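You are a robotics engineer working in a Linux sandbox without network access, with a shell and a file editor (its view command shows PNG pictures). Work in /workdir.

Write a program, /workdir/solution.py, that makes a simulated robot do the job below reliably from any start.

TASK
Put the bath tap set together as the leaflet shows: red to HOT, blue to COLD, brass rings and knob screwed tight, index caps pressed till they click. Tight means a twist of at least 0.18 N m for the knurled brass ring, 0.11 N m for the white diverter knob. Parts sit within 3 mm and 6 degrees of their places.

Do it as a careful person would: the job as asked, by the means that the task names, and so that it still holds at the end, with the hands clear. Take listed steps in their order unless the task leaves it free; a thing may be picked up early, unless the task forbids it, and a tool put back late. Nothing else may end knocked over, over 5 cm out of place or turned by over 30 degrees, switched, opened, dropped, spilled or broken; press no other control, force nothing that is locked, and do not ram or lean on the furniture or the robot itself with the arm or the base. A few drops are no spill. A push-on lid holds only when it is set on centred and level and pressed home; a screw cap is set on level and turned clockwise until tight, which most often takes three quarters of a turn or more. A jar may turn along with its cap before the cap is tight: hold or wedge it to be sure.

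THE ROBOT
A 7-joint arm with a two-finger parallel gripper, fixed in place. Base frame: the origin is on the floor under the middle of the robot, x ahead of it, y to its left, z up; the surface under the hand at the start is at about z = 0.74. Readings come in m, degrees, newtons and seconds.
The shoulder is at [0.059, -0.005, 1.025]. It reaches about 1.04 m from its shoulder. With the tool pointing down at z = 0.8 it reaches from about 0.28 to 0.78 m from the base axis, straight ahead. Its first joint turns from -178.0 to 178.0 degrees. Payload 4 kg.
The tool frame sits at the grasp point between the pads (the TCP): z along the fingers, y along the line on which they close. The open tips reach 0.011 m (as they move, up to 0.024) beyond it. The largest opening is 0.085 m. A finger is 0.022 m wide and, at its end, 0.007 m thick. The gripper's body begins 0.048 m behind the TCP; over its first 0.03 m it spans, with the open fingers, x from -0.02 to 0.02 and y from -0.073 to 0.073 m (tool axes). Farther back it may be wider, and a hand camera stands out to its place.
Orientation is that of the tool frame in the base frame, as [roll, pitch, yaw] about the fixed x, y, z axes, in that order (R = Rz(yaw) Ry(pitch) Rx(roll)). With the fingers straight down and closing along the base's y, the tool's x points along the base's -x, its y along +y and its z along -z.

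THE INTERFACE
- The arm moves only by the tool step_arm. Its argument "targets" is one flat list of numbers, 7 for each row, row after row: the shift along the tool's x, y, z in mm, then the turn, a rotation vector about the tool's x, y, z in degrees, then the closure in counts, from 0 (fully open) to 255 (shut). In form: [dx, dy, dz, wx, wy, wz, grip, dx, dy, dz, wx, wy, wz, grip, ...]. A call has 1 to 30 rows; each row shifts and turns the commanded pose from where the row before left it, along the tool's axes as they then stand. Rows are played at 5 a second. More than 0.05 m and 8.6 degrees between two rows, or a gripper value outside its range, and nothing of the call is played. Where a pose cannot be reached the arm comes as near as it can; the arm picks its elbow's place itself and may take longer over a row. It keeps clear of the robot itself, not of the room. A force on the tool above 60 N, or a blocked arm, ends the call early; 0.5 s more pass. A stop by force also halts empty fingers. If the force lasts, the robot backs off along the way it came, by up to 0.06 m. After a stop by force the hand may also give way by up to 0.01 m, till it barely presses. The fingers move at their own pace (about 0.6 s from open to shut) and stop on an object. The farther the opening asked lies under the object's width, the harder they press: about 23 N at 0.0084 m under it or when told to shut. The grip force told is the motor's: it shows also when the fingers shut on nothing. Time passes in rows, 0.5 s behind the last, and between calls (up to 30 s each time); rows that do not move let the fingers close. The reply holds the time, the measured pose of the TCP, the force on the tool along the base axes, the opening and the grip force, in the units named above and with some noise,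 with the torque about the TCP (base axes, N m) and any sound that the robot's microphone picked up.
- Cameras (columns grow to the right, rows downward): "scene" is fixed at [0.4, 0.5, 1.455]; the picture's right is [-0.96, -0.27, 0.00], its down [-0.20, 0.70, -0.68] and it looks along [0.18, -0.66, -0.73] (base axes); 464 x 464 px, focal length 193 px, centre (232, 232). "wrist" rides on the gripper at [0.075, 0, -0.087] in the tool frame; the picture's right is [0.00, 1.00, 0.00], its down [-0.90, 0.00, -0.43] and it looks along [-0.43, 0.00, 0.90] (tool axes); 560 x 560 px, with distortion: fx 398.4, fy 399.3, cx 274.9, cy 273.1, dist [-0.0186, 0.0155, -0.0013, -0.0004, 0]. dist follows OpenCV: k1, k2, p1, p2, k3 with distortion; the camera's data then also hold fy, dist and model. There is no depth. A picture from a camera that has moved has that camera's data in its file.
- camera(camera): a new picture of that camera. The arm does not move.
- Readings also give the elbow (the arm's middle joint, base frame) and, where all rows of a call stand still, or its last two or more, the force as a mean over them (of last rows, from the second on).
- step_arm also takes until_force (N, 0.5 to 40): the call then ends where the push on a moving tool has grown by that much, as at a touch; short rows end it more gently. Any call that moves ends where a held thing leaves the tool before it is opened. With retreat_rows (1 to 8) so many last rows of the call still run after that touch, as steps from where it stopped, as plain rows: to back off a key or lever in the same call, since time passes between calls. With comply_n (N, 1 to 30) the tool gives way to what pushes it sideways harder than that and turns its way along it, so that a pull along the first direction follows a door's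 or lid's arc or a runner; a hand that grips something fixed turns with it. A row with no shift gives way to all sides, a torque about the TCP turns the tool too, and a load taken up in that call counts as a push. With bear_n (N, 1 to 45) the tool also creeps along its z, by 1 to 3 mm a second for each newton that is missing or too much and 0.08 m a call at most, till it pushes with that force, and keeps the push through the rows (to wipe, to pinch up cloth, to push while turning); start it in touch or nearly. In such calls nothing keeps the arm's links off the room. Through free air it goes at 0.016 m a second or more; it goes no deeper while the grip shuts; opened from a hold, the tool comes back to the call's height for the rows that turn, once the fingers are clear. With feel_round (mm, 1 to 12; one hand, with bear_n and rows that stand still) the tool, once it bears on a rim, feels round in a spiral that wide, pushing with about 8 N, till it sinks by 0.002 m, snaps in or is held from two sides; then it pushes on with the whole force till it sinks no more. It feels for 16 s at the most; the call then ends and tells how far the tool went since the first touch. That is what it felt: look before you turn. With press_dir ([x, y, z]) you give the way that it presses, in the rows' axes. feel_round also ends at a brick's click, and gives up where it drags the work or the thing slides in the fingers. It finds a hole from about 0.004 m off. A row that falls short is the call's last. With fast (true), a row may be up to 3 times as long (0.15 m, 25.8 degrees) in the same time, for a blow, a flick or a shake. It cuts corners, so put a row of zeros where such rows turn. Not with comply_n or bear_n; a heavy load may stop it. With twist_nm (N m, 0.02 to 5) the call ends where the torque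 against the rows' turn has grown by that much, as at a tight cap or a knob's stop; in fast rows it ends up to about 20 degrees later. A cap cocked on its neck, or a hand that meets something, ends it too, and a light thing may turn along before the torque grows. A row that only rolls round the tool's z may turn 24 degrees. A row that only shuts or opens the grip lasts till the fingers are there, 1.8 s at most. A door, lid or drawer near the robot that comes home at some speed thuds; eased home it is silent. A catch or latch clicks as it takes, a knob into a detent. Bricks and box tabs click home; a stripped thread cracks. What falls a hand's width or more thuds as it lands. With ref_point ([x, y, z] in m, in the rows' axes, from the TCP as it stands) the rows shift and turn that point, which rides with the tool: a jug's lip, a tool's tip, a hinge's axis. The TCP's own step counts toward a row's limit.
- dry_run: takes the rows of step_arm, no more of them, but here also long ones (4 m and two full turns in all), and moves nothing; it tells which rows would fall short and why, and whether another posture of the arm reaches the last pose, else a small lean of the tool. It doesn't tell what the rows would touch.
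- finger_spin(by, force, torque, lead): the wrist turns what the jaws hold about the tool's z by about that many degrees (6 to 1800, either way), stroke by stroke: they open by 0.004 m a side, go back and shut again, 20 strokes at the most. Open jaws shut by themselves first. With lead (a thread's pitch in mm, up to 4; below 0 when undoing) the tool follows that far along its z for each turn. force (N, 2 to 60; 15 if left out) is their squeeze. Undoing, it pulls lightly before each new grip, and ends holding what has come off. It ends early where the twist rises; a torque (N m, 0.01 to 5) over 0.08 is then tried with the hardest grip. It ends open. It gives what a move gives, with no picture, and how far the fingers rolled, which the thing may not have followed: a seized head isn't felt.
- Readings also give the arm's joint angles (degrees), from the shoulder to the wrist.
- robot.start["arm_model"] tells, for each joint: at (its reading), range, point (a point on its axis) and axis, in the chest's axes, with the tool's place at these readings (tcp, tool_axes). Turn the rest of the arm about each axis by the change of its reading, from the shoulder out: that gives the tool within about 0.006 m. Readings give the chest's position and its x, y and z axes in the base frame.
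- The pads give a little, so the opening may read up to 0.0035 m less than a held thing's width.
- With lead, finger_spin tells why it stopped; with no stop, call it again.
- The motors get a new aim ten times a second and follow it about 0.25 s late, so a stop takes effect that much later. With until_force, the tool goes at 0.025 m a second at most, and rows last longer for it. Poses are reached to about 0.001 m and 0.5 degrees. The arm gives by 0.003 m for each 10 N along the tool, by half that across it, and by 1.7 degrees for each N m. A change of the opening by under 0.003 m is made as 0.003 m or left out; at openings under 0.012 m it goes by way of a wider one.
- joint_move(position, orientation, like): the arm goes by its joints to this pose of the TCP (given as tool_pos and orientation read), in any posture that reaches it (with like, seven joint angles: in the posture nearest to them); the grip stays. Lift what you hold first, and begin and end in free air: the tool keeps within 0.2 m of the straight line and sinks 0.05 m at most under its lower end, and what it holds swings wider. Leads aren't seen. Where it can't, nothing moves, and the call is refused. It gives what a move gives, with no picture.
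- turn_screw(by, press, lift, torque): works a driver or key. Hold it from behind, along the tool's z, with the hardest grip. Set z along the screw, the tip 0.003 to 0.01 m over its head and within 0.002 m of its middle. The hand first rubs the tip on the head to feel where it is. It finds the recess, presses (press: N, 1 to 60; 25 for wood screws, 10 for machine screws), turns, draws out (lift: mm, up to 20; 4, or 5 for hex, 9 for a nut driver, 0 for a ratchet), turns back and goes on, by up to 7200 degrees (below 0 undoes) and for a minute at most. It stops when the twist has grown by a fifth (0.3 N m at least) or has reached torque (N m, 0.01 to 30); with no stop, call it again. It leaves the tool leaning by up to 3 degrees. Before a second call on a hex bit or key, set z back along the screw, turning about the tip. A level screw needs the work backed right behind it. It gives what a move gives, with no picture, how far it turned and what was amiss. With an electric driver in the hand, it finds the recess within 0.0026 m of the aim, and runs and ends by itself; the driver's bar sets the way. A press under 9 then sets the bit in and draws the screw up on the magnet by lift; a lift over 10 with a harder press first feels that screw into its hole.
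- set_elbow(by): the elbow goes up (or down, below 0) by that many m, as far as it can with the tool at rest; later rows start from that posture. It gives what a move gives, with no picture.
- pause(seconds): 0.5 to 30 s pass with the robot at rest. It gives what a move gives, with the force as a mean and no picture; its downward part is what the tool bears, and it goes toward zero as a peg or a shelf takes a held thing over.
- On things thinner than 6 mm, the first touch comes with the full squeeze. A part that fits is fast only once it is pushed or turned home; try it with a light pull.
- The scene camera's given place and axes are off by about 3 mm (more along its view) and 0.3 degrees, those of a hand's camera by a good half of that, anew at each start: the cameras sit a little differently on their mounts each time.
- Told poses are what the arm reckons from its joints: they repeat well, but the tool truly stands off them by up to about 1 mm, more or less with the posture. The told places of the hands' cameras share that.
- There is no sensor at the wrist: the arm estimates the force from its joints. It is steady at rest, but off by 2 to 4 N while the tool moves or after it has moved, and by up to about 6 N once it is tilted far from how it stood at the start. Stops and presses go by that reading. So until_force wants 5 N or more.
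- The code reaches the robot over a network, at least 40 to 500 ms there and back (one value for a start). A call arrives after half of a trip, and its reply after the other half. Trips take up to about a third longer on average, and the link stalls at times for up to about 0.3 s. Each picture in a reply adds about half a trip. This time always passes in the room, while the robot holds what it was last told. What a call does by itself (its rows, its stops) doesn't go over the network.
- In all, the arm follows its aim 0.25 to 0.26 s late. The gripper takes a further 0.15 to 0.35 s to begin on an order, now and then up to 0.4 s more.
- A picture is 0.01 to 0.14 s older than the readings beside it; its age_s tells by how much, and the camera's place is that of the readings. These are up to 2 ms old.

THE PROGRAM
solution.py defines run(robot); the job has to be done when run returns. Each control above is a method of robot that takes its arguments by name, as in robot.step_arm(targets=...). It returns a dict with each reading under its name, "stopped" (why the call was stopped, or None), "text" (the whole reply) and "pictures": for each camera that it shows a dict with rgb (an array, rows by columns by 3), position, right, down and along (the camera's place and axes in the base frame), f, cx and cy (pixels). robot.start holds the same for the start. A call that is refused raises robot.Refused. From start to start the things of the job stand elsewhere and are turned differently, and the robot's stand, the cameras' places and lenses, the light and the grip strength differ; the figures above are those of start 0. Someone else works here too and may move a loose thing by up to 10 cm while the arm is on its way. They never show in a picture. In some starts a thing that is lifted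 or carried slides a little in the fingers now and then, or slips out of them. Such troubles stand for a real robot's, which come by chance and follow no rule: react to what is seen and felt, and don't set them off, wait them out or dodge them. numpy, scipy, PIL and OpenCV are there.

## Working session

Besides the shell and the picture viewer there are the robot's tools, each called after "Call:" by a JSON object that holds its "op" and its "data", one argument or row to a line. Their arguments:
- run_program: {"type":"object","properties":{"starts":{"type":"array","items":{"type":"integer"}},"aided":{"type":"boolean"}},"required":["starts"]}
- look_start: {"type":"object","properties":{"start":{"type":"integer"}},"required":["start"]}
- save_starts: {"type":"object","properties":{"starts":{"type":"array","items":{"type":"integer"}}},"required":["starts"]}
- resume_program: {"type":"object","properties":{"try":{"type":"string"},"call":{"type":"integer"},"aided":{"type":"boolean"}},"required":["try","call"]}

Start 0 reads:
time_s: 0.0
tool_pos: [0.3907, -0.2426, 1.1189]
orientation: [-180.0, 0.0, -179.9]
force: [0.0, 0.0, 0.0]
ft_torque: [0.0, 0.0, 0.0]
gripper_width: 0.0852
finger_force: 0.1
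joint angles: [-13.5, 13.7, 30.8, 78.8, -7.0, 89.4, -136.2]
elbow: [0.1592, -0.03, 1.4329]
chest position: [0.0003, 0.0, 1.0248]
chest axes: [[1.0, 0.0001, 0.0], [-0.0001, 1.0, 0.0], [0.0, 0.0, 1.0]]
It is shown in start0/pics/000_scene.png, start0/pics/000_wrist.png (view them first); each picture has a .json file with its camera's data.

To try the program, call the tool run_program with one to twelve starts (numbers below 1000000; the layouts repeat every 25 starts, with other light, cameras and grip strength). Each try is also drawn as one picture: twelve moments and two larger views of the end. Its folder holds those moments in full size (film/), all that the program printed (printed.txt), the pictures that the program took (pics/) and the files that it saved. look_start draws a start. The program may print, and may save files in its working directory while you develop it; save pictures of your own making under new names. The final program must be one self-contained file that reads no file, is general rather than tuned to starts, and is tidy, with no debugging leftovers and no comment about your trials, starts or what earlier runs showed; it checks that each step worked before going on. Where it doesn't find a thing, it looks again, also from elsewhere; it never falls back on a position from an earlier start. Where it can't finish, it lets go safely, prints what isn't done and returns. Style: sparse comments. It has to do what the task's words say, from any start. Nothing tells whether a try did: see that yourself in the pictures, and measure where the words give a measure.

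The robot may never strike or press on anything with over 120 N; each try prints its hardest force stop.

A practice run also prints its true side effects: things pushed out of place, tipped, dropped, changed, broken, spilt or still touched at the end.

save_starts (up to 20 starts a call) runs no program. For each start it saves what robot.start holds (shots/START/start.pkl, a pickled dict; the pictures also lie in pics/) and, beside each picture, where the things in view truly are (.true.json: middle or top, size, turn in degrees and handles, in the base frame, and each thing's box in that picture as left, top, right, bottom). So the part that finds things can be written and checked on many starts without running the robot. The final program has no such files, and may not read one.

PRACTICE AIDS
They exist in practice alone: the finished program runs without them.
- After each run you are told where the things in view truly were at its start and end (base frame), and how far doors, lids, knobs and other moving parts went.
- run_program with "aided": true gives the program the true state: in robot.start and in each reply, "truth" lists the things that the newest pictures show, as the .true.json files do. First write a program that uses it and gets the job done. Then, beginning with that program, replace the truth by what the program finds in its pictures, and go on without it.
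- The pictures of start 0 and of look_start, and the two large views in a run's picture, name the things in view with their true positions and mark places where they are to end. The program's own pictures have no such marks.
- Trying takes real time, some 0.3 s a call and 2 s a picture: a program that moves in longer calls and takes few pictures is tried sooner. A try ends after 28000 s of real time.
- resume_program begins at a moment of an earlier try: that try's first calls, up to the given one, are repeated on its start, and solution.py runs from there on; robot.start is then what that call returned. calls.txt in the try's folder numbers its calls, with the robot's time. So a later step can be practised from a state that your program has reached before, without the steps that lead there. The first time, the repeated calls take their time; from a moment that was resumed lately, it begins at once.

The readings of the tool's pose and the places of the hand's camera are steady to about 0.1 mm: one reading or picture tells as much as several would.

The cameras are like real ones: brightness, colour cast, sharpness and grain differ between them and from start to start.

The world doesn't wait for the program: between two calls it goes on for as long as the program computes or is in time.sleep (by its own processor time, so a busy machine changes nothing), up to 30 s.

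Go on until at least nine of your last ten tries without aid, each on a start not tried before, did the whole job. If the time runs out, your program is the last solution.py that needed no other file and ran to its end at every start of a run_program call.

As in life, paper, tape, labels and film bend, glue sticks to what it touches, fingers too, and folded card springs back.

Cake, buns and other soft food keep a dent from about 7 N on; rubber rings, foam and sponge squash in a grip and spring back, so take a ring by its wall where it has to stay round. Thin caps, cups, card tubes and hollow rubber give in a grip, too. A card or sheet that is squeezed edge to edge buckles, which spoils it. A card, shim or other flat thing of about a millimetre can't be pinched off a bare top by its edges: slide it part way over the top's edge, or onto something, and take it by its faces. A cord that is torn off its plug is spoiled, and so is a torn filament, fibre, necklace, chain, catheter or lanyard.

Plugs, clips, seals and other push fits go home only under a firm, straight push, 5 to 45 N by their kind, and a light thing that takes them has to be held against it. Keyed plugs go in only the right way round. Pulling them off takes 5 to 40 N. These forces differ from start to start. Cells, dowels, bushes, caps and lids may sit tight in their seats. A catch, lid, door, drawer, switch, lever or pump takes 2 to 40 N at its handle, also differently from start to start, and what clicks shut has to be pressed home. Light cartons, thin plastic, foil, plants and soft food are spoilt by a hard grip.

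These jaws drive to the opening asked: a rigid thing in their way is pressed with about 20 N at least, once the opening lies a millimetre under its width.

```bash
cd /workdir; ls -laR . | head -50; cat start0/pics/*.json; nproc; free -g; python3 -c "import cv2, scipy, numpy; print(cv2.__version__, scipy.__version__, numpy.__version__)"; pip list 2>/dev/null
```

```text
.:
total 16
drwxr-xr-x  4 agent agent 4096 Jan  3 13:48 .
drwxr-xr-x 22 root  root  4096 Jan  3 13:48 ..
drwxr-xr-x  2 agent agent 4096 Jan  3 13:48 pics
drwxr-xr-x  3 agent agent 4096 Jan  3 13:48 start0

./pics:
total 8
drwxr-xr-x 2 agent agent 4096 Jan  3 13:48 .
drwxr-xr-x 4 agent agent 4096 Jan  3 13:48 ..

./start0:
total 12
drwxr-xr-x 3 agent agent 4096 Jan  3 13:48 .
drwxr-xr-x 4 agent agent 4096 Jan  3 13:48 ..
drwxr-xr-x 2 agent agent 4096 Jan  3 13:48 pics

./start0/pics:
total 716
drwxr-xr-x 2 agent agent   4096 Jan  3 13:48 .
drwxr-xr-x 3 agent agent   4096 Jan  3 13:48 ..
-rw-r--r-- 1 agent agent    191 Jan  1  1970 000_scene.json
-rw-r--r-- 1 agent agent 303585 Jan  1  1970 000_scene.png
-rw-r--r-- 1 agent agent    277 Jan  1  1970 000_wrist.json
-rw-r--r-- 1 agent agent 408637 Jan  1  1970 000_wrist.png
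{"position": [0.4, 0.5, 1.455], "right": [-0.9634, -0.2679, 0.0], "down": [-0.1959, 0.7046, -0.682], "along": [0.1827, -0.6571, -0.7314], "f": 192.8, "cx": 232.0, "cy": 232.0, "age_s": 0.057}{"position": [0.3164, -0.2425, 1.2073], "right": [-0.0005, 1.0, -0.0001], "down": [0.9025, 0.0005, 0.4306], "along": [0.4306, 0.0001, -0.9025], "f": 398.4, "cx": 274.9, "cy": 273.1, "fy": 399.3, "dist": [-0.0186, 0.0155, -0.0013, -0.0004, 0], "model": "radial", "age_s": 0.016}2
               total        used        free      shared  buff/cache   available
Mem:               3           0           3           0           0           3
Swap:              0           0           0
4.12.0 1.16.1 2.3.5
```

View /workdir/start0/pics/000_scene.png

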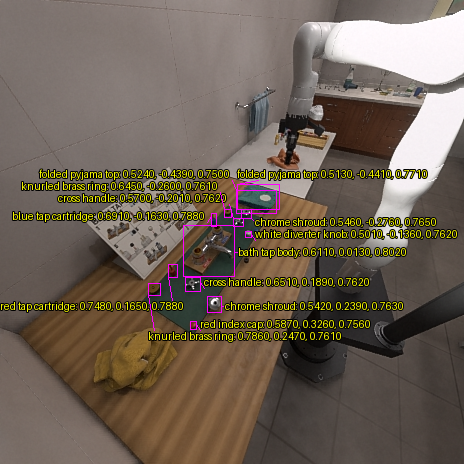

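View /workdir/start0/pics/000_wrist.png

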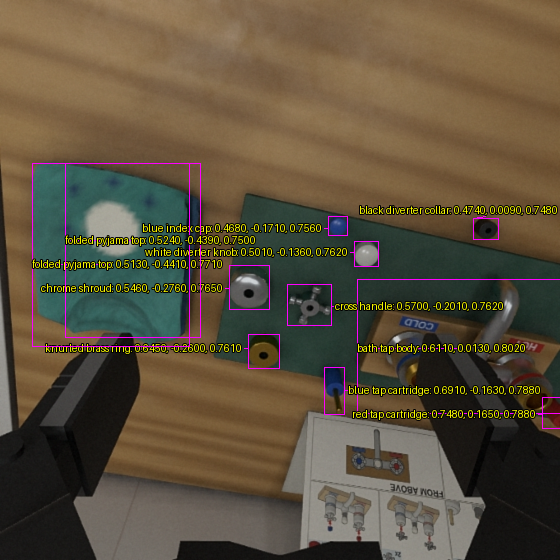

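Call:
{"op": "save_starts", "data": {
  "starts": [0,1,2,3,4,5,6,7,8,9,10,11]
}}

```text
shots/0: start.pkl, pics/000_scene.true.json, pics/000_wrist.true.json
shots/1: start.pkl, pics/000_scene.true.json, pics/000_wrist.true.json
shots/2: start.pkl, pics/000_scene.true.json, pics/000_wrist.true.json
shots/3: start.pkl, pics/000_scene.true.json, pics/000_wrist.true.json
shots/4: start.pkl, pics/000_scene.true.json, pics/000_wrist.true.json
shots/5: start.pkl, pics/000_scene.true.json, pics/000_wrist.true.json
shots/6: start.pkl, pics/000_scene.true.json, pics/000_wrist.true.json
shots/7: start.pkl, pics/000_scene.true.json, pics/000_wrist.true.json
shots/8: start.pkl, pics/000_scene.true.json, pics/000_wrist.true.json
shots/9: start.pkl, pics/000_scene.true.json, pics/000_wrist.true.json
shots/10: start.pkl, pics/000_scene.true.json, pics/000_wrist.true.json
shots/11: start.pkl, pics/000_scene.true.json, pics/000_wrist.true.json
```

```bash
cd /workdir; ls -R shots/0; cat shots/0/pics/000_scene.true.json; echo; cat shots/0/pics/000_wrist.true.json; echo; python3 -c "
import pickle
d=pickle.load(open('shots/0/start.pkl','rb'))
for k,v in d.items():
    if k=='pictures':
        for c,p in v.items(): print(c,{a:(b if a!='rgb' else b.shape) for a,b in p.items()})
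    else: print(k,v)
"
```

```text
shots/0:
pics
start.pkl

shots/0/pics:
000_scene.json
000_scene.png
000_scene.true.json
000_wrist.json
000_wrist.png
000_wrist.true.json
{"time_s": 0.0, "things": [{"name": "bath tap body", "centre": [0.611, 0.013, 0.802], "size": [0.25, 0.18, 0.105], "yaw": -103.0, "tilt": 0, "foot_top_z": [0.75, 0.855], "box": [183, 225, 234, 276]}, {"name": "red tap cartridge", "centre": [0.748, 0.165, 0.788], "size": [0.025, 0.025, 0.076], "yaw": -36.0, "tilt": 0, "foot_top_z": [0.75, 0.826], "box": [168, 264, 177, 277]}, {"name": "chrome shroud", "centre": [0.542, 0.239, 0.763], "size": [0.049, 0.049, 0.031], "yaw": -54.0, "tilt": 22, "foot_top_z": [0.736, 0.791], "box": [207, 296, 221, 312]}, {"name": "cross handle", "centre": [0.651, 0.189, 0.762], "size": [0.058, 0.058, 0.024], "yaw": -58.0, "tilt": 0, "foot_top_z": [0.75, 0.774], "box": [185, 277, 200, 291]}, {"name": "blue tap cartridge", "centre": [0.691, -0.163, 0.788], "size": [0.025, 0.025, 0.076], "yaw": 108.0, "tilt": 0, "foot_top_z": [0.75, 0.826], "box": [211, 213, 216, 226]}, {"name": "chrome shroud", "centre": [0.546, -0.276, 0.765], "size": [0.049, 0.049, 0.031], "yaw": -41.0, "tilt": 0, "foot_top_z": [0.75, 0.781], "box": [241, 209, 251, 218]}, {"name": "cross handle", "centre": [0.57, -0.201, 0.762], "size": [0.058, 0.058, 0.024], "yaw": -109.0, "tilt": 0, "foot_top_z": [0.75, 0.774], "box": [233, 218, 243, 226]}, {"name": "black diverter collar", "centre": [0.474, 0.009, 0.748], "size": [0.022, 0.022, 0.016], "yaw": 70.0, "tilt": 0, "foot_top_z": [0.74, 0.756]}, {"name": "knurled brass ring", "centre": [0.786, 0.247, 0.761], "size": [0.041, 0.041, 0.022], "yaw": 60.0, "tilt": 0, "foot_top_z": [0.75, 0.772], "box": [148, 283, 160, 295]}, {"name": "red index cap", "centre": [0.587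, 0.326, 0.756], "size": [0.021, 0.021, 0.013], "yaw": 4.0, "tilt": 0, "foot_top_z": [0.75, 0.763], "box": [190, 321, 196, 329]}, {"name": "knurled brass ring", "centre": [0.645, -0.26, 0.761], "size": [0.041, 0.041, 0.022], "yaw": -131.0, "tilt": 0, "foot_top_z": [0.75, 0.772], "box": [224, 209, 231, 217]}, {"name": "blue index cap", "centre": [0.468, -0.171, 0.756], "size": [0.021, 0.021, 0.013], "yaw": 146.0, "tilt": 0, "foot_top_z": [0.75, 0.763]}, {"name": "white diverter knob", "centre": [0.501, -0.136, 0.762], "size": [0.028, 0.028, 0.025], "yaw": -103.0, "tilt": 0, "foot_top_z": [0.75, 0.775], "box": [245, 231, 251, 237]}, {"name": "folded pyjama top", "centre": [0.513, -0.441, 0.771], "size": [0.189, 0.229, 0.021], "yaw": -102.0, "tilt": 0, "foot_top_z": [0.761, 0.782], "box": [237, 184, 279, 209]}, {"name": "folded pyjama top", "centre": [0.524, -0.439, 0.75], "size": [0.189, 0.229, 0.021], "yaw": -104.0, "tilt": 0, "foot_top_z": [0.738, 0.762], "box": [236, 190, 276, 213]}]}
{"time_s": 0.0, "things": [{"name": "bath tap body", "centre": [0.611, 0.013, 0.802], "size": [0.25, 0.18, 0.105], "yaw": -103.0, "tilt": 0, "foot_top_z": [0.75, 0.855], "box": [357, 279, 562, 413]}, {"name": "red tap cartridge", "centre": [0.748, 0.165, 0.788], "size": [0.025, 0.025, 0.076], "yaw": -36.0, "tilt": 0, "foot_top_z": [0.75, 0.826], "box": [542, 397, 565, 428]}, {"name": "chrome shroud", "centre": [0.542, 0.239, 0.763], "size": [0.049, 0.049, 0.031], "yaw": -54.0, "tilt": 22, "foot_top_z": [0.736, 0.791]}, {"name": "cross handle", "centre": [0.651, 0.189, 0.762], "size": [0.058, 0.058, 0.024], "yaw": -58.0, "tilt": 0, "foot_top_z": [0.75, 0.774]}, {"name": "blue tap cartridge", "centre": [0.691, -0.163, 0.788], "size": [0.025, 0.025, 0.076], "yaw": 108.0, "tilt": 0, "foot_top_z":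 [0.75, 0.826], "box": [324, 367, 344, 414]}, {"name": "chrome shroud", "centre": [0.546, -0.276, 0.765], "size": [0.049, 0.049, 0.031], "yaw": -41.0, "tilt": 0, "foot_top_z": [0.75, 0.781], "box": [229, 265, 269, 309]}, {"name": "cross handle", "centre": [0.57, -0.201, 0.762], "size": [0.058, 0.058, 0.024], "yaw": -109.0, "tilt": 0, "foot_top_z": [0.75, 0.774], "box": [287, 284, 331, 325]}, {"name": "black diverter collar", "centre": [0.474, 0.009, 0.748], "size": [0.022, 0.022, 0.016], "yaw": 70.0, "tilt": 0, "foot_top_z": [0.74, 0.756], "box": [473, 218, 498, 239]}, {"name": "knurled brass ring", "centre": [0.786, 0.247, 0.761], "size": [0.041, 0.041, 0.022], "yaw": 60.0, "tilt": 0, "foot_top_z": [0.75, 0.772]}, {"name": "red index cap", "centre": [0.587, 0.326, 0.756], "size": [0.021, 0.021, 0.013], "yaw": 4.0, "tilt": 0, "foot_top_z": [0.75, 0.763]}, {"name": "knurled brass ring", "centre": [0.645, -0.26, 0.761], "size": [0.041, 0.041, 0.022], "yaw": -131.0, "tilt": 0, "foot_top_z": [0.75, 0.772], "box": [248, 334, 279, 368]}, {"name": "blue index cap", "centre": [0.468, -0.171, 0.756], "size": [0.021, 0.021, 0.013], "yaw": 146.0, "tilt": 0, "foot_top_z": [0.75, 0.763], "box": [328, 216, 347, 235]}, {"name": "white diverter knob", "centre": [0.501, -0.136, 0.762], "size": [0.028, 0.028, 0.025], "yaw": -103.0, "tilt": 0, "foot_top_z": [0.75, 0.775], "box": [354, 241, 378, 266]}, {"name": "folded pyjama top", "centre": [0.513, -0.441, 0.771], "size": [0.189, 0.229, 0.021], "yaw": -102.0, "tilt": 0, "foot_top_z": [0.761, 0.782], "box": [32, 163, 189, 346]}, {"name": "folded pyjama top", "centre": [0.524, -0.439, 0.75], "size": [0.189, 0.229, 0.021], "yaw": -104.0, "tilt": 0, "foot_top_z": [0.738, 0.762], "box": [65, 163, 200, 337]}]}
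stopped None
text time_s: 0.0
tool_pos: [0.3907, -0.2426, 1.1189]
orientation: [-180.0, 0.0, -179.9]
force: [0.0, 0.0, 0.0]
ft_torque: [0.0, 0.0, 0.0]
gripper_width: 0.0852
finger_force: 0.1
joint angles: [-13.5, 13.7, 30.8, 78.8, -7.0, 89.4, -136.2]
elbow: [0.1592, -0.03, 1.4329]
chest position: [0.0003, 0.0, 1.0248]
chest axes: [[1.0, 0.0001, 0.0], [-0.0001, 1.0, 0.0], [0.0, 0.0, 1.0]]
time_s 0.0
tool_pos [0.3907, -0.2426, 1.1189]
orientation [-180.0, 0.0, -179.9]
force [0.0, 0.0, 0.0]
ft_torque [0.0, 0.0, 0.0]
gripper_width 0.0852
finger_force 0.1
joint angles [-13.5, 13.7, 30.8, 78.8, -7.0, 89.4, -136.2]
elbow [0.1592, -0.03, 1.4329]
chest position [0.0003, 0.0, 1.0248]
chest axes [[1.0, 0.0001, 0.0], [-0.0001, 1.0, 0.0], [0.0, 0.0, 1.0]]
scene {'position': array([0.4  , 0.5  , 1.455]), 'right': array([-0.9634, -0.2679,  0.    ]), 'down': array([-0.1959,  0.7046, -0.682 ]), 'along': array([ 0.1827, -0.6571, -0.7314]), 'f': 192.8, 'cx': 232.0, 'cy': 232.0, 'age_s': 0.057, 'rgb': (464, 464, 3)}
wrist {'position': array([ 0.3164, -0.2425,  1.2073]), 'right': array([-5.e-04,  1.e+00, -1.e-04]), 'down': array([9.025e-01, 5.000e-04, 4.306e-01]), 'along': array([ 4.306e-01,  1.000e-04, -9.025e-01]), 'f': 398.4, 'cx': 274.9, 'cy': 273.1, 'fy': 399.3, 'dist': array([-0.0186,  0.0155, -0.0013, -0.0004,  0.    ]), 'model': 'radial', 'age_s': 0.016, 'rgb': (560, 560, 3)}
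arm_model {'at': [-13.54, 13.75, 30.84, 78.76, -7.01, 89.37, -136.22], 'range': [[-175.0, 175.0], [-126.0, 126.0], [-175.0, 175.0], [2.0, 145.0], [-175.0, 175.0], [-117.0, 117.0], [-175.0, 175.0]], 'point': [[0.06, 0.0, -0.1284], [0.0587, -0.0052, 0.0], [0.1059, -0.0231, 0.2044], [0.1588, -0.0302, 0.4079], [0.3138, -0.1697, 0.4049], [0.3905, -0.2428, 0.4037], [0.3907, -0.2427, 0.2363]], 'axis': [[0.0, 0.0, 1.0], [0.2341, 0.9722, 0.0], [-0.231, 0.0556, -0.9714], [0.6851, 0.7182, -0.1218], [-0.7226, 0.6911, 0.0109], [0.6912, 0.7227, 0.0002], [-0.0003, -0.0001, 1.0]], 'slides': [False, False, False, False, False, False, False], 'tcp': [0.3907, -0.2427, 0.0942], 'tool_axes': [[-1.0, -0.001, -0.0003], [-0.001, 1.0, 0.0001], [0.0003, 0.0001, -1.0]]}
```

```bash
cd /workdir; mkdir -p v; python3 -c "
import cv2, numpy as np
ims=[cv2.imread(f'shots/{i}/pics/000_wrist.png') for i in range(12)]
print([i.shape for i in ims])
ims=[cv2.resize(i,(560,560)) for i in ims]
cv2.imwrite('v/w0.png',np.vstack([np.hstack(ims[0:3]),np.hstack(ims[3:6])]))
cv2.imwrite('v/w1.png',np.vstack([np.hstack(ims[6:9]),np.hstack(ims[9:12])]))
ims=[cv2.imread(f'shots/{i}/pics/000_scene.png') for i in range(12)]
print([i.shape for i in ims])
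ims=[cv2.resize(i,(464,464)) for i in ims]
cv2.imwrite('v/s0.png',np.vstack([np.hstack(ims[0:4]),np.hstack(ims[4:8]),np.hstack(ims[8:12])]))
"
```

```text
[(560, 560, 3), (560, 560, 3), (560, 560, 3), (560, 560, 3), (560, 560, 3), (560, 560, 3), (560, 560, 3), (560, 560, 3), (560, 560, 3), (560, 560, 3), (560, 560, 3), (560, 560, 3)]
[(464, 464, 3), (464, 464, 3), (464, 464, 3), (464, 464, 3), (464, 464, 3), (464, 464, 3), (464, 464, 3), (464, 464, 3), (464, 464, 3), (464, 464, 3), (464, 464, 3), (464, 464, 3)]
```

View /workdir/v/w0.png

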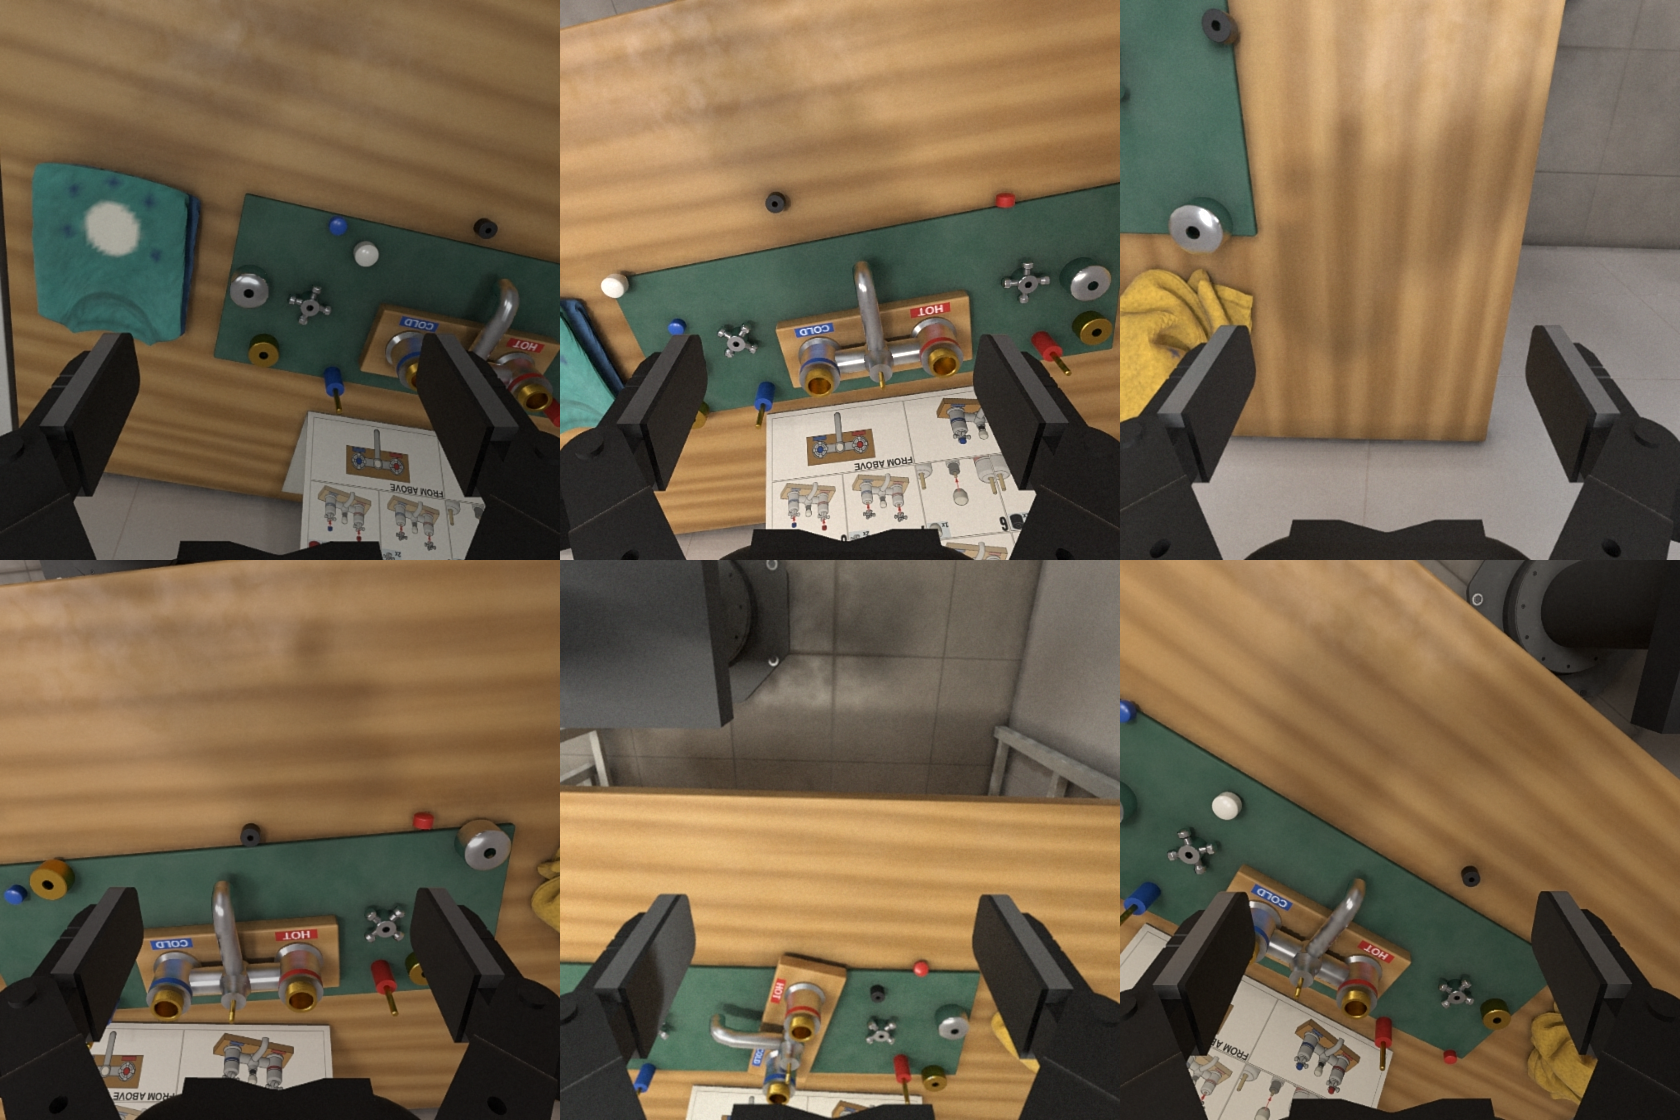

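View /workdir/v/s0.png

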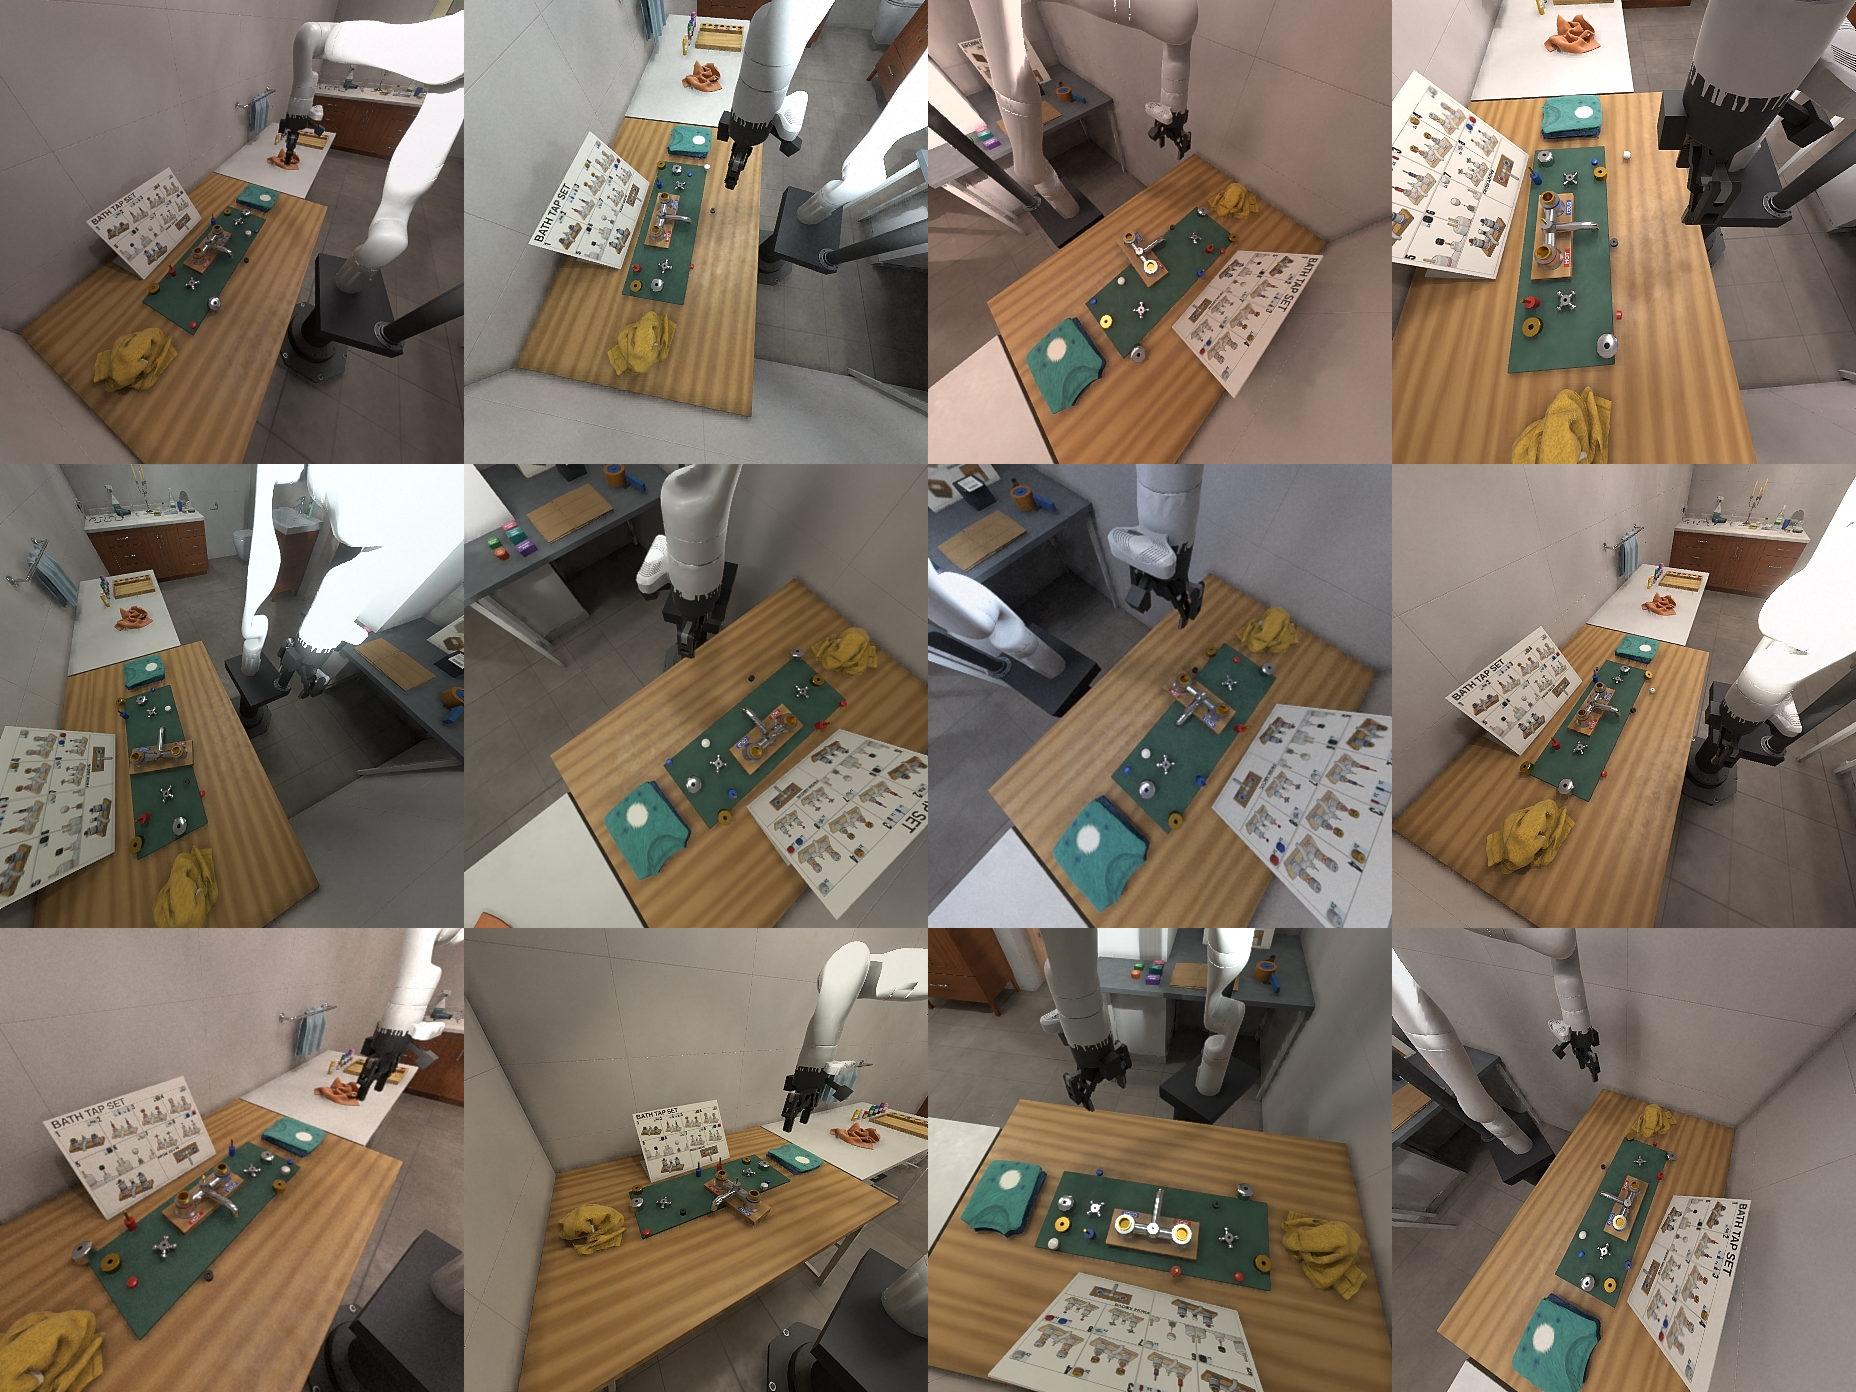

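```bash
cd /workdir; python3 -c "
import json,pickle
for i in range(12):
    t=json.load(open(f'shots/{i}/pics/000_scene.true.json'))['things']
    d=pickle.load(open(f'shots/{i}/start.pkl','rb'))
    print('---',i,d['tool_pos'],d['orientation'],d['joint angles'],d['chest position'], d['wrist']['f'])
    for x in t:
        if 'pyj' in x['name']: continue
        print('  %-24s'%x['name'],x['centre'],x['size'],x['yaw'],x['tilt'],x['foot_top_z'], 'r=%.3f'%((x['centre'][0]**2+x['centre'][1]**2)**.5), {k:v for k,v in x.items() if k not in ('name','centre','size','yaw','tilt','foot_top_z','box')})
"
```

```text
Traceback (most recent call last):
  File "<string>", line 6, in <module>
    print('---',i,d['tool_pos'],d['orientation'],d['joint angles'],d['chest position'], d['wrist']['f'])
                                                                                        ~^^^^^^^^^
KeyError: 'wrist'
```

Call:
{"op": "look_start", "data": {
  "start": 1
}}

```text
time_s: 0.0
tool_pos: [0.4137, 0.2005, 1.1153]
orientation: [180.0, -0.1, 180.0]
force: [0.0, 0.0, 0.0]
ft_torque: [0.0, 0.0, 0.0]
gripper_width: 0.0851
finger_force: 0.1
joint angles: [9.3, 14.7, -27.3, 78.5, 6.6, 88.5, 144.0]
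elbow: [0.163, 0.0111, 1.433]
chest position: [-0.0002, 0.0001, 1.0249]
chest axes: [[1.0, -0.0001, 0.0], [0.0001, 1.0, 0.0], [0.0, 0.0, 1.0]]
pictures: runs/002_start1/pics/000_scene.png, runs/002_start1/pics/000_wrist.png
```

```bash
cd /workdir; python3 -c "
import json,pickle
for i in range(12):
    t=json.load(open(f'shots/{i}/pics/000_scene.true.json'))['things']
    d=pickle.load(open(f'shots/{i}/start.pkl','rb'))
    print('---',i,d['tool_pos'],d['orientation'],d['joint angles'],d['chest position'], d['pictures']['wrist']['f'])
    for x in t:
        if 'pyj' in x['name']: continue
        print('  %-22s'%x['name'],x['centre'],x['yaw'],x['tilt'],x['foot_top_z'], 'r=%.3f'%((x['centre'][0]**2+x['centre'][1]**2)**.5), {k:v for k,v in x.items() if k not in ('name','centre','size','yaw','tilt','foot_top_z','box')} or '')
"
```

```text
--- 0 [0.3907, -0.2426, 1.1189] [-180.0, 0.0, -179.9] [-13.5, 13.7, 30.8, 78.8, -7.0, 89.4, -136.2] [0.0003, 0.0, 1.0248] 398.4
  bath tap body          [0.611, 0.013, 0.802] -103.0 0 [0.75, 0.855] r=0.611 
  red tap cartridge      [0.748, 0.165, 0.788] -36.0 0 [0.75, 0.826] r=0.766 
  chrome shroud          [0.542, 0.239, 0.763] -54.0 22 [0.736, 0.791] r=0.592 
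  cross handle           [0.651, 0.189, 0.762] -58.0 0 [0.75, 0.774] r=0.678 
  blue tap cartridge     [0.691, -0.163, 0.788] 108.0 0 [0.75, 0.826] r=0.710 
  chrome shroud          [0.546, -0.276, 0.765] -41.0 0 [0.75, 0.781] r=0.612 
  cross handle           [0.57, -0.201, 0.762] -109.0 0 [0.75, 0.774] r=0.604 
  black diverter collar  [0.474, 0.009, 0.748] 70.0 0 [0.74, 0.756] r=0.474 
  knurled brass ring     [0.786, 0.247, 0.761] 60.0 0 [0.75, 0.772] r=0.824 
  red index cap          [0.587, 0.326, 0.756] 4.0 0 [0.75, 0.763] r=0.671 
  knurled brass ring     [0.645, -0.26, 0.761] -131.0 0 [0.75, 0.772] r=0.695 
  blue index cap         [0.468, -0.171, 0.756] 146.0 0 [0.75, 0.763] r=0.498 
  white diverter knob    [0.501, -0.136, 0.762] -103.0 0 [0.75, 0.775] r=0.519 
--- 1 [0.4137, 0.2005, 1.1153] [180.0, -0.1, 180.0] [9.3, 14.7, -27.3, 78.5, 6.6, 88.5, 144.0] [-0.0002, 0.0001, 1.0249] 398.4
  bath tap body          [0.609, 0.246, 0.802] -79.0 0 [0.75, 0.855] r=0.657 
  red tap cartridge      [0.652, 0.483, 0.788] 40.0 0 [0.75, 0.826] r=0.811 
  chrome shroud          [0.556, 0.511, 0.765] -79.0 0 [0.75, 0.781] r=0.755 
  cross handle           [0.558, 0.436, 0.762] -84.0 0 [0.75, 0.774] r=0.708 
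  blue tap cartridge     [0.739, 0.1, 0.788] -25.0 0 [0.75, 0.826] r=0.746 
  chrome shroud          [0.694, -0.008, 0.765] 28.0 0 [0.75, 0.781] r=0.694 
  cross handle           [0.645, 0.07, 0.762] -34.0 0 [0.75, 0.774] r=0.649 
  black diverter collar  [0.462, 0.13, 0.748] -118.0 0 [0.74, 0.756] r=0.480 
  knurled brass ring     [0.629, 0.542, 0.761] 78.0 0 [0.75, 0.772] r=0.830 
  red index cap          [0.458, 0.399, 0.75] -84.0 90 [0.737, 0.763] r=0.607 
  knurled brass ring     [0.78, -0.011, 0.761] 39.0 0 [0.75, 0.772] r=0.780 
  blue index cap         [0.63, -0.011, 0.756] -123.0 0 [0.75, 0.763] r=0.630 
  white diverter knob    [0.564, -0.075, 0.762] 53.0 0 [0.75, 0.775] r=0.569 
  green work board       [0.619, 0.248, 0.745] -79.0 0 [0.74, 0.75] r=0.667 
--- 2 [0.4547, -0.2978, 1.0291] [-180.0, 0.0, -180.0] [-22.4, 27.0, 24.3, 76.0, -11.0, 79.2, -133.7] [0.0, 0.0, 1.0247] 398.4
  bath tap body          [0.187, -0.44, 0.802] 82.0 0 [0.75, 0.855] r=0.478 
  red tap cartridge      [0.369, -0.619, 0.788] 179.0 0 [0.75, 0.826] r=0.721 
  chrome shroud          [0.503, -0.478, 0.765] 61.0 0 [0.75, 0.781] r=0.694 
  cross handle           [0.371, -0.539, 0.762] -136.0 0 [0.75, 0.774] r=0.654 
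  blue tap cartridge     [0.265, -0.658, 0.788] 136.0 0 [0.75, 0.826] r=0.709 
  chrome shroud          [-0.087, -0.679, 0.761] 3.0 14 [0.74, 0.782] r=0.685 
  cross handle           [0.009, -0.589, 0.762] 47.0 0 [0.75, 0.774] r=0.589 
  black diverter collar  [0.343, -0.432, 0.758] -48.0 0 [0.75, 0.766] r=0.552 
  knurled brass ring     [0.493, -0.661, 0.761] -54.0 0 [0.75, 0.772] r=0.825 
  knurled brass ring     [-0.105, -0.528, 0.761] 54.0 0 [0.75, 0.772] r=0.538 
  blue index cap         [-0.1, -0.438, 0.756] 60.0 0 [0.75, 0.763] r=0.449 
  white diverter knob    [0.023, -0.456, 0.762] 179.0 0 [0.75, 0.775] r=0.457 
--- 3 [0.3196, 0.3305, 1.0541] [180.0, 0.0, 180.0] [51.6, 15.6, -0.1, 86.6, 0.0, 77.8, 128.3] [-0.0002, -0.0002, 1.0249] 398.4
  bath tap body          [0.563, 0.28, 0.802] -85.0 0 [0.75, 0.855] r=0.629 
  red tap cartridge      [0.626, 0.467, 0.788] -85.0 0 [0.75, 0.826] r=0.781 
  chrome shroud          [0.441, 0.553, 0.765] 1.0 0 [0.75, 0.781] r=0.707 
  cross handle           [0.546, 0.459, 0.762] -40.0 0 [0.75, 0.774] r=0.713 
  blue tap cartridge     [0.685, 0.103, 0.788] -162.0 0 [0.75, 0.826] r=0.693 
  chrome shroud          [0.669, 0.02, 0.765] 94.0 0 [0.75, 0.781] r=0.669 
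  cross handle           [0.579, 0.101, 0.762] -40.0 0 [0.75, 0.774] r=0.588 
  black diverter collar  [0.436, 0.302, 0.748] -52.0 0 [0.74, 0.756] r=0.530 
  knurled brass ring     [0.618, 0.519, 0.761] -1.0 0 [0.75, 0.772] r=0.807 
  red index cap          [0.416, 0.49, 0.75] -89.0 90 [0.737, 0.763] r=0.643 
  knurled brass ring     [0.487, 0.076, 0.761] -59.0 0 [0.75, 0.772] r=0.493 
  blue index cap         [0.511, 0.024, 0.756] -85.0 0 [0.75, 0.763] r=0.512 
  white diverter knob    [0.406, -0.007, 0.754] 78.0 90 [0.736, 0.771] r=0.406 
  green work board       [0.573, 0.281, 0.745] -85.0 0 [0.74, 0.75] r=0.638 
--- 4 [0.1513, 0.3444, 1.1122] [180.0, 0.0, -180.0] [74.5, 5.8, -0.4, 88.2, 0.0, 86.0, 105.0] [0.0, -0.0, 1.0247] 398.4
  bath tap body          [0.607, 0.242, 0.802] -16.0 0 [0.75, 0.855] r=0.653 
  red tap cartridge      [0.716, 0.458, 0.788] -61.0 0 [0.75, 0.826] r=0.850 
  chrome shroud          [0.61, 0.529, 0.765] 83.0 0 [0.75, 0.781] r=0.807 
  cross handle           [0.63, 0.418, 0.762] -46.0 0 [0.75, 0.774] r=0.756 
  blue tap cartridge     [0.741, 0.022, 0.788] -145.0 0 [0.75, 0.826] r=0.741 
  chrome shroud          [0.655, -0.029, 0.765] -172.0 0 [0.75, 0.781] r=0.656 
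  cross handle           [0.621, 0.058, 0.762] -46.0 0 [0.75, 0.774] r=0.624 
  black diverter collar  [0.555, 0.41, 0.758] -91.0 0 [0.75, 0.766] r=0.690 
  knurled brass ring     [0.754, 0.517, 0.761] 72.0 0 [0.75, 0.772] r=0.914 
  red index cap          [0.511, 0.473, 0.751] -14.0 34 [0.739, 0.763] r=0.696 
  knurled brass ring     [0.757, -0.072, 0.758] -164.0 23 [0.738, 0.778] r=0.760 
  white diverter knob    [0.547, 0.07, 0.762] -91.0 0 [0.75, 0.775] r=0.551 
--- 5 [0.1487, -0.4173, 1.0864] [-180.0, 0.0, 180.0] [-77.4, 15.7, 1.1, 80.5, -0.3, 83.8, -101.5] [-0.0, 0.0, 1.0248] 398.4
  bath tap body          [0.394, -0.504, 0.802] -124.0 0 [0.75, 0.855] r=0.640 
  red tap cartridge      [0.594, -0.434, 0.788] -33.0 0 [0.75, 0.826] r=0.736 
  chrome shroud          [0.477, -0.185, 0.763] 142.0 19 [0.738, 0.788] r=0.512 
  cross handle           [0.518, -0.332, 0.762] 56.0 0 [0.75, 0.774] r=0.615 
  blue tap cartridge     [0.355, -0.725, 0.788] 119.0 0 [0.75, 0.826] r=0.807 
  chrome shroud          [0.233, -0.734, 0.765] -20.0 0 [0.75, 0.781] r=0.770 
  cross handle           [0.292, -0.652, 0.762] -79.0 0 [0.75, 0.774] r=0.714 
  black diverter collar  [0.337, -0.323, 0.748] 174.0 0 [0.74, 0.756] r=0.467 
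  knurled brass ring     [0.566, -0.27, 0.761] -80.0 0 [0.75, 0.772] r=0.627 
  red index cap          [0.669, -0.33, 0.756] 117.0 0 [0.75, 0.763] r=0.746 
  knurled brass ring     [0.35, -0.796, 0.761] -137.0 0 [0.75, 0.772] r=0.870 
  blue index cap         [0.137, -0.693, 0.756] -151.0 0 [0.75, 0.763] r=0.706 
  white diverter knob    [0.236, -0.602, 0.762] -124.0 0 [0.75, 0.775] r=0.647 
  green work board       [0.402, -0.509, 0.745] -124.0 0 [0.74, 0.75] r=0.649 
--- 6 [0.2843, -0.3616, 1.0113] [180.0, 0.0, -180.0] [-55.5, 17.8, 3.9, 91.7, -1.3, 70.6, -120.3] [-0.0, -0.0, 1.0248] 398.4
  bath tap body          [0.199, -0.533, 0.802] -99.0 0 [0.75, 0.855] r=0.569 
  red tap cartridge      [0.223, -0.705, 0.788] -103.0 0 [0.75, 0.826] r=0.739 
  chrome shroud          [0.477, -0.7, 0.765] -30.0 0 [0.75, 0.781] r=0.847 
  cross handle           [0.354, -0.604, 0.762] -143.0 0 [0.75, 0.774] r=0.700 
  blue tap cartridge     [0.015, -0.669, 0.788] -8.0 0 [0.75, 0.826] r=0.669 
  chrome shroud          [-0.092, -0.543, 0.765] 172.0 0 [0.75, 0.781] r=0.551 
  cross handle           [-0.003, -0.555, 0.762] -143.0 0 [0.75, 0.774] r=0.555 
  black diverter collar  [0.34, -0.474, 0.748] 64.0 0 [0.74, 0.756] r=0.583 
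  knurled brass ring     [0.438, -0.49, 0.757] 2.0 18 [0.739, 0.774] r=0.657 
  red index cap          [0.46, -0.59, 0.756] -32.0 0 [0.75, 0.763] r=0.748 
  knurled brass ring     [-0.116, -0.659, 0.761] 55.0 0 [0.75, 0.772] r=0.669 
  blue index cap         [-0.084, -0.463, 0.756] 159.0 0 [0.75, 0.763] r=0.471 
  white diverter knob    [-0.009, -0.485, 0.762] 81.0 0 [0.75, 0.775] r=0.485 
  green work board       [0.174, -0.59, 0.745] 172.0 0 [0.74, 0.75] r=0.615 
--- 7 [0.2486, 0.3866, 1.0278] [180.0, 0.0, -180.0] [64.1, 17.8, 0.4, 88.5, -0.1, 73.8, 116.3] [-0.0, 0.0, 1.0249] 398.4
  bath tap body          [0.624, 0.208, 0.802] -96.0 0 [0.75, 0.855] r=0.658 
  red tap cartridge      [0.732, 0.401, 0.788] 49.0 0 [0.75, 0.826] r=0.835 
  chrome shroud          [0.631, 0.524, 0.765] 60.0 0 [0.75, 0.781] r=0.820 
  cross handle           [0.642, 0.387, 0.762] -51.0 0 [0.75, 0.774] r=0.750 
  blue tap cartridge     [0.716, 0.04, 0.788] 24.0 0 [0.75, 0.826] r=0.717 
  chrome shroud          [0.596, -0.061, 0.765] -96.0 0 [0.75, 0.781] r=0.599 
  cross handle           [0.612, 0.014, 0.762] -89.0 0 [0.75, 0.774] r=0.612 
  knurled brass ring     [0.795, 0.502, 0.757] -98.0 20 [0.739, 0.775] r=0.940 
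  red index cap          [0.528, 0.448, 0.751] -82.0 36 [0.738, 0.764] r=0.692 
  knurled brass ring     [0.479, -0.06, 0.759] -85.0 26 [0.738, 0.779] r=0.483 
  white diverter knob    [0.44, 0.029, 0.752] -81.0 180 [0.74, 0.765] r=0.441 
--- 8 [0.4419, -0.1271, 1.0418] [180.0, 0.0, -180.0] [7.7, 14.6, 34.2, 92.5, -8.4, 75.4, -152.3] [-0.0001, 0.0001, 1.0249] 398.4
  bath tap body          [0.575, 0.292, 0.802] -78.0 0 [0.75, 0.855] r=0.645 
  red tap cartridge      [0.652, 0.513, 0.788] 31.0 0 [0.75, 0.826] r=0.830 
  chrome shroud          [0.65, 0.632, 0.761] 100.0 14 [0.738, 0.784] r=0.907 
  cross handle           [0.538, 0.468, 0.762] -33.0 0 [0.75, 0.774] r=0.713 
  blue tap cartridge     [0.735, 0.109, 0.788] -146.0 0 [0.75, 0.826] r=0.743 
  chrome shroud          [0.63, 0.027, 0.765] -78.0 0 [0.75, 0.781] r=0.631 
  cross handle           [0.612, 0.116, 0.762] -33.0 0 [0.75, 0.774] r=0.623 
  black diverter collar  [0.42, 0.416, 0.748] 17.0 0 [0.74, 0.756] r=0.591 
  knurled brass ring     [0.578, 0.586, 0.761] 72.0 0 [0.75, 0.772] r=0.823 
  red index cap          [0.508, 0.561, 0.756] -26.0 0 [0.75, 0.763] r=0.757 
  knurled brass ring     [0.508, 0.092, 0.761] -165.0 0 [0.75, 0.772] r=0.516 
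  blue index cap         [0.57, -0.031, 0.756] -124.0 0 [0.75, 0.763] r=0.571 
  white diverter knob    [0.545, 0.024, 0.762] -6.0 0 [0.75, 0.775] r=0.546 
--- 9 [0.4468, -0.043, 1.0762] [180.0, 0.1, 180.0] [118.1, -39.6, 81.3, 90.4, 39.3, 95.1, 144.8] [-0.0, -0.0, 1.0247] 398.4
  bath tap body          [0.557, 0.08, 0.802] -179.0 0 [0.75, 0.855] r=0.563 
  red tap cartridge      [0.724, -0.042, 0.788] -138.0 0 [0.75, 0.826] r=0.725 
  chrome shroud          [0.757, 0.349, 0.765] 153.0 0 [0.75, 0.781] r=0.834 
  cross handle           [0.7, 0.269, 0.762] 135.0 0 [0.75, 0.774] r=0.750 
  blue tap cartridge     [0.757, 0.055, 0.788] -67.0 0 [0.75, 0.826] r=0.759 
  chrome shroud          [0.607, -0.218, 0.765] 129.0 0 [0.75, 0.781] r=0.645 
  cross handle           [0.619, -0.121, 0.762] -58.0 0 [0.75, 0.774] r=0.631 
  black diverter collar  [0.625, 0.237, 0.758] -103.0 0 [0.75, 0.766] r=0.668 
  knurled brass ring     [0.834, 0.312, 0.761] 135.0 0 [0.75, 0.772] r=0.890 
  red index cap          [0.631, 0.376, 0.756] -145.0 0 [0.75, 0.763] r=0.735 
  knurled brass ring     [0.691, -0.193, 0.761] 73.0 0 [0.75, 0.772] r=0.717 
  blue index cap         [0.535, -0.143, 0.756] -99.0 0 [0.75, 0.763] r=0.554 
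  white diverter knob    [0.522, -0.097, 0.762] -114.0 0 [0.75, 0.775] r=0.531 
  green work board       [0.67, 0.052, 0.745] -103.0 0 [0.74, 0.75] r=0.672 
--- 10 [0.0567, -0.4561, 1.0576] [-179.9, 0.1, 180.0] [-76.1, 20.6, 21.5, 79.9, -7.6, 80.8, -82.5] [0.0001, -0.0, 1.0249] 398.4
  bath tap body          [0.274, -0.531, 0.802] -147.0 0 [0.75, 0.855] r=0.598 
  red tap cartridge      [0.405, -0.597, 0.788] 26.0 0 [0.75, 0.826] r=0.721 
  chrome shroud          [0.412, -0.284, 0.761] 38.0 14 [0.74, 0.782] r=0.500 
  cross handle           [0.457, -0.432, 0.762] -130.0 0 [0.75, 0.774] r=0.629 
  blue tap cartridge     [0.171, -0.688, 0.788] 149.0 0 [0.75, 0.826] r=0.709 
  chrome shroud          [0.048, -0.68, 0.765] -147.0 0 [0.75, 0.781] r=0.682 
  cross handle           [0.123, -0.63, 0.762] -102.0 0 [0.75, 0.774] r=0.642 
  black diverter collar  [0.375, -0.375, 0.758] -147.0 0 [0.75, 0.766] r=0.530 
  knurled brass ring     [0.562, -0.423, 0.761] -137.0 0 [0.75, 0.772] r=0.703 
  red index cap          [0.535, -0.492, 0.756] -68.0 0 [0.75, 0.763] r=0.727 
  knurled brass ring     [0.09, -0.724, 0.761] 122.0 0 [0.75, 0.772] r=0.730 
  blue index cap         [0.031, -0.543, 0.746] 179.0 0 [0.74, 0.753] r=0.544 
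  white diverter knob    [0.115, -0.772, 0.762] 53.0 0 [0.75, 0.775] r=0.781 
  green work board       [0.279, -0.54, 0.745] -147.0 0 [0.74, 0.75] r=0.608 
--- 11 [0.4456, -0.1235, 1.0559] [-180.0, 0.1, 179.9] [6.8, 14.2, 32.1, 90.0, -7.7, 77.9, -153.9] [-0.0002, -0.0001, 1.025] 398.4
  bath tap body          [0.285, -0.524, 0.802] -150.0 0 [0.75, 0.855] r=0.596 
  red tap cartridge      [0.5, -0.544, 0.788] 106.0 0 [0.75, 0.826] r=0.739 
  chrome shroud          [0.611, -0.498, 0.762] -122.0 18 [0.737, 0.787] r=0.788 
  cross handle           [0.475, -0.431, 0.762] -126.0 0 [0.75, 0.774] r=0.641 
  blue tap cartridge     [0.183, -0.726, 0.788] -147.0 0 [0.75, 0.826] r=0.749 
  chrome shroud          [0.039, -0.684, 0.765] -114.0 0 [0.75, 0.781] r=0.685 
  cross handle           [0.137, -0.64, 0.762] -62.0 0 [0.75, 0.774] r=0.654 
  black diverter collar  [0.323, -0.344, 0.748] -158.0 0 [0.74, 0.756] r=0.472 
  knurled brass ring     [0.523, -0.293, 0.761] -28.0 0 [0.75, 0.772] r=0.599 
  red index cap          [0.604, -0.396, 0.75] 121.0 90 [0.737, 0.763] r=0.722 
  knurled brass ring     [0.097, -0.736, 0.761] 10.0 0 [0.75, 0.772] r=0.742 
  blue index cap         [0.061, -0.597, 0.756] -56.0 0 [0.75, 0.763] r=0.600 
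  white diverter knob    [0.1, -0.545, 0.762] -150.0 0 [0.75, 0.775] r=0.554 
```

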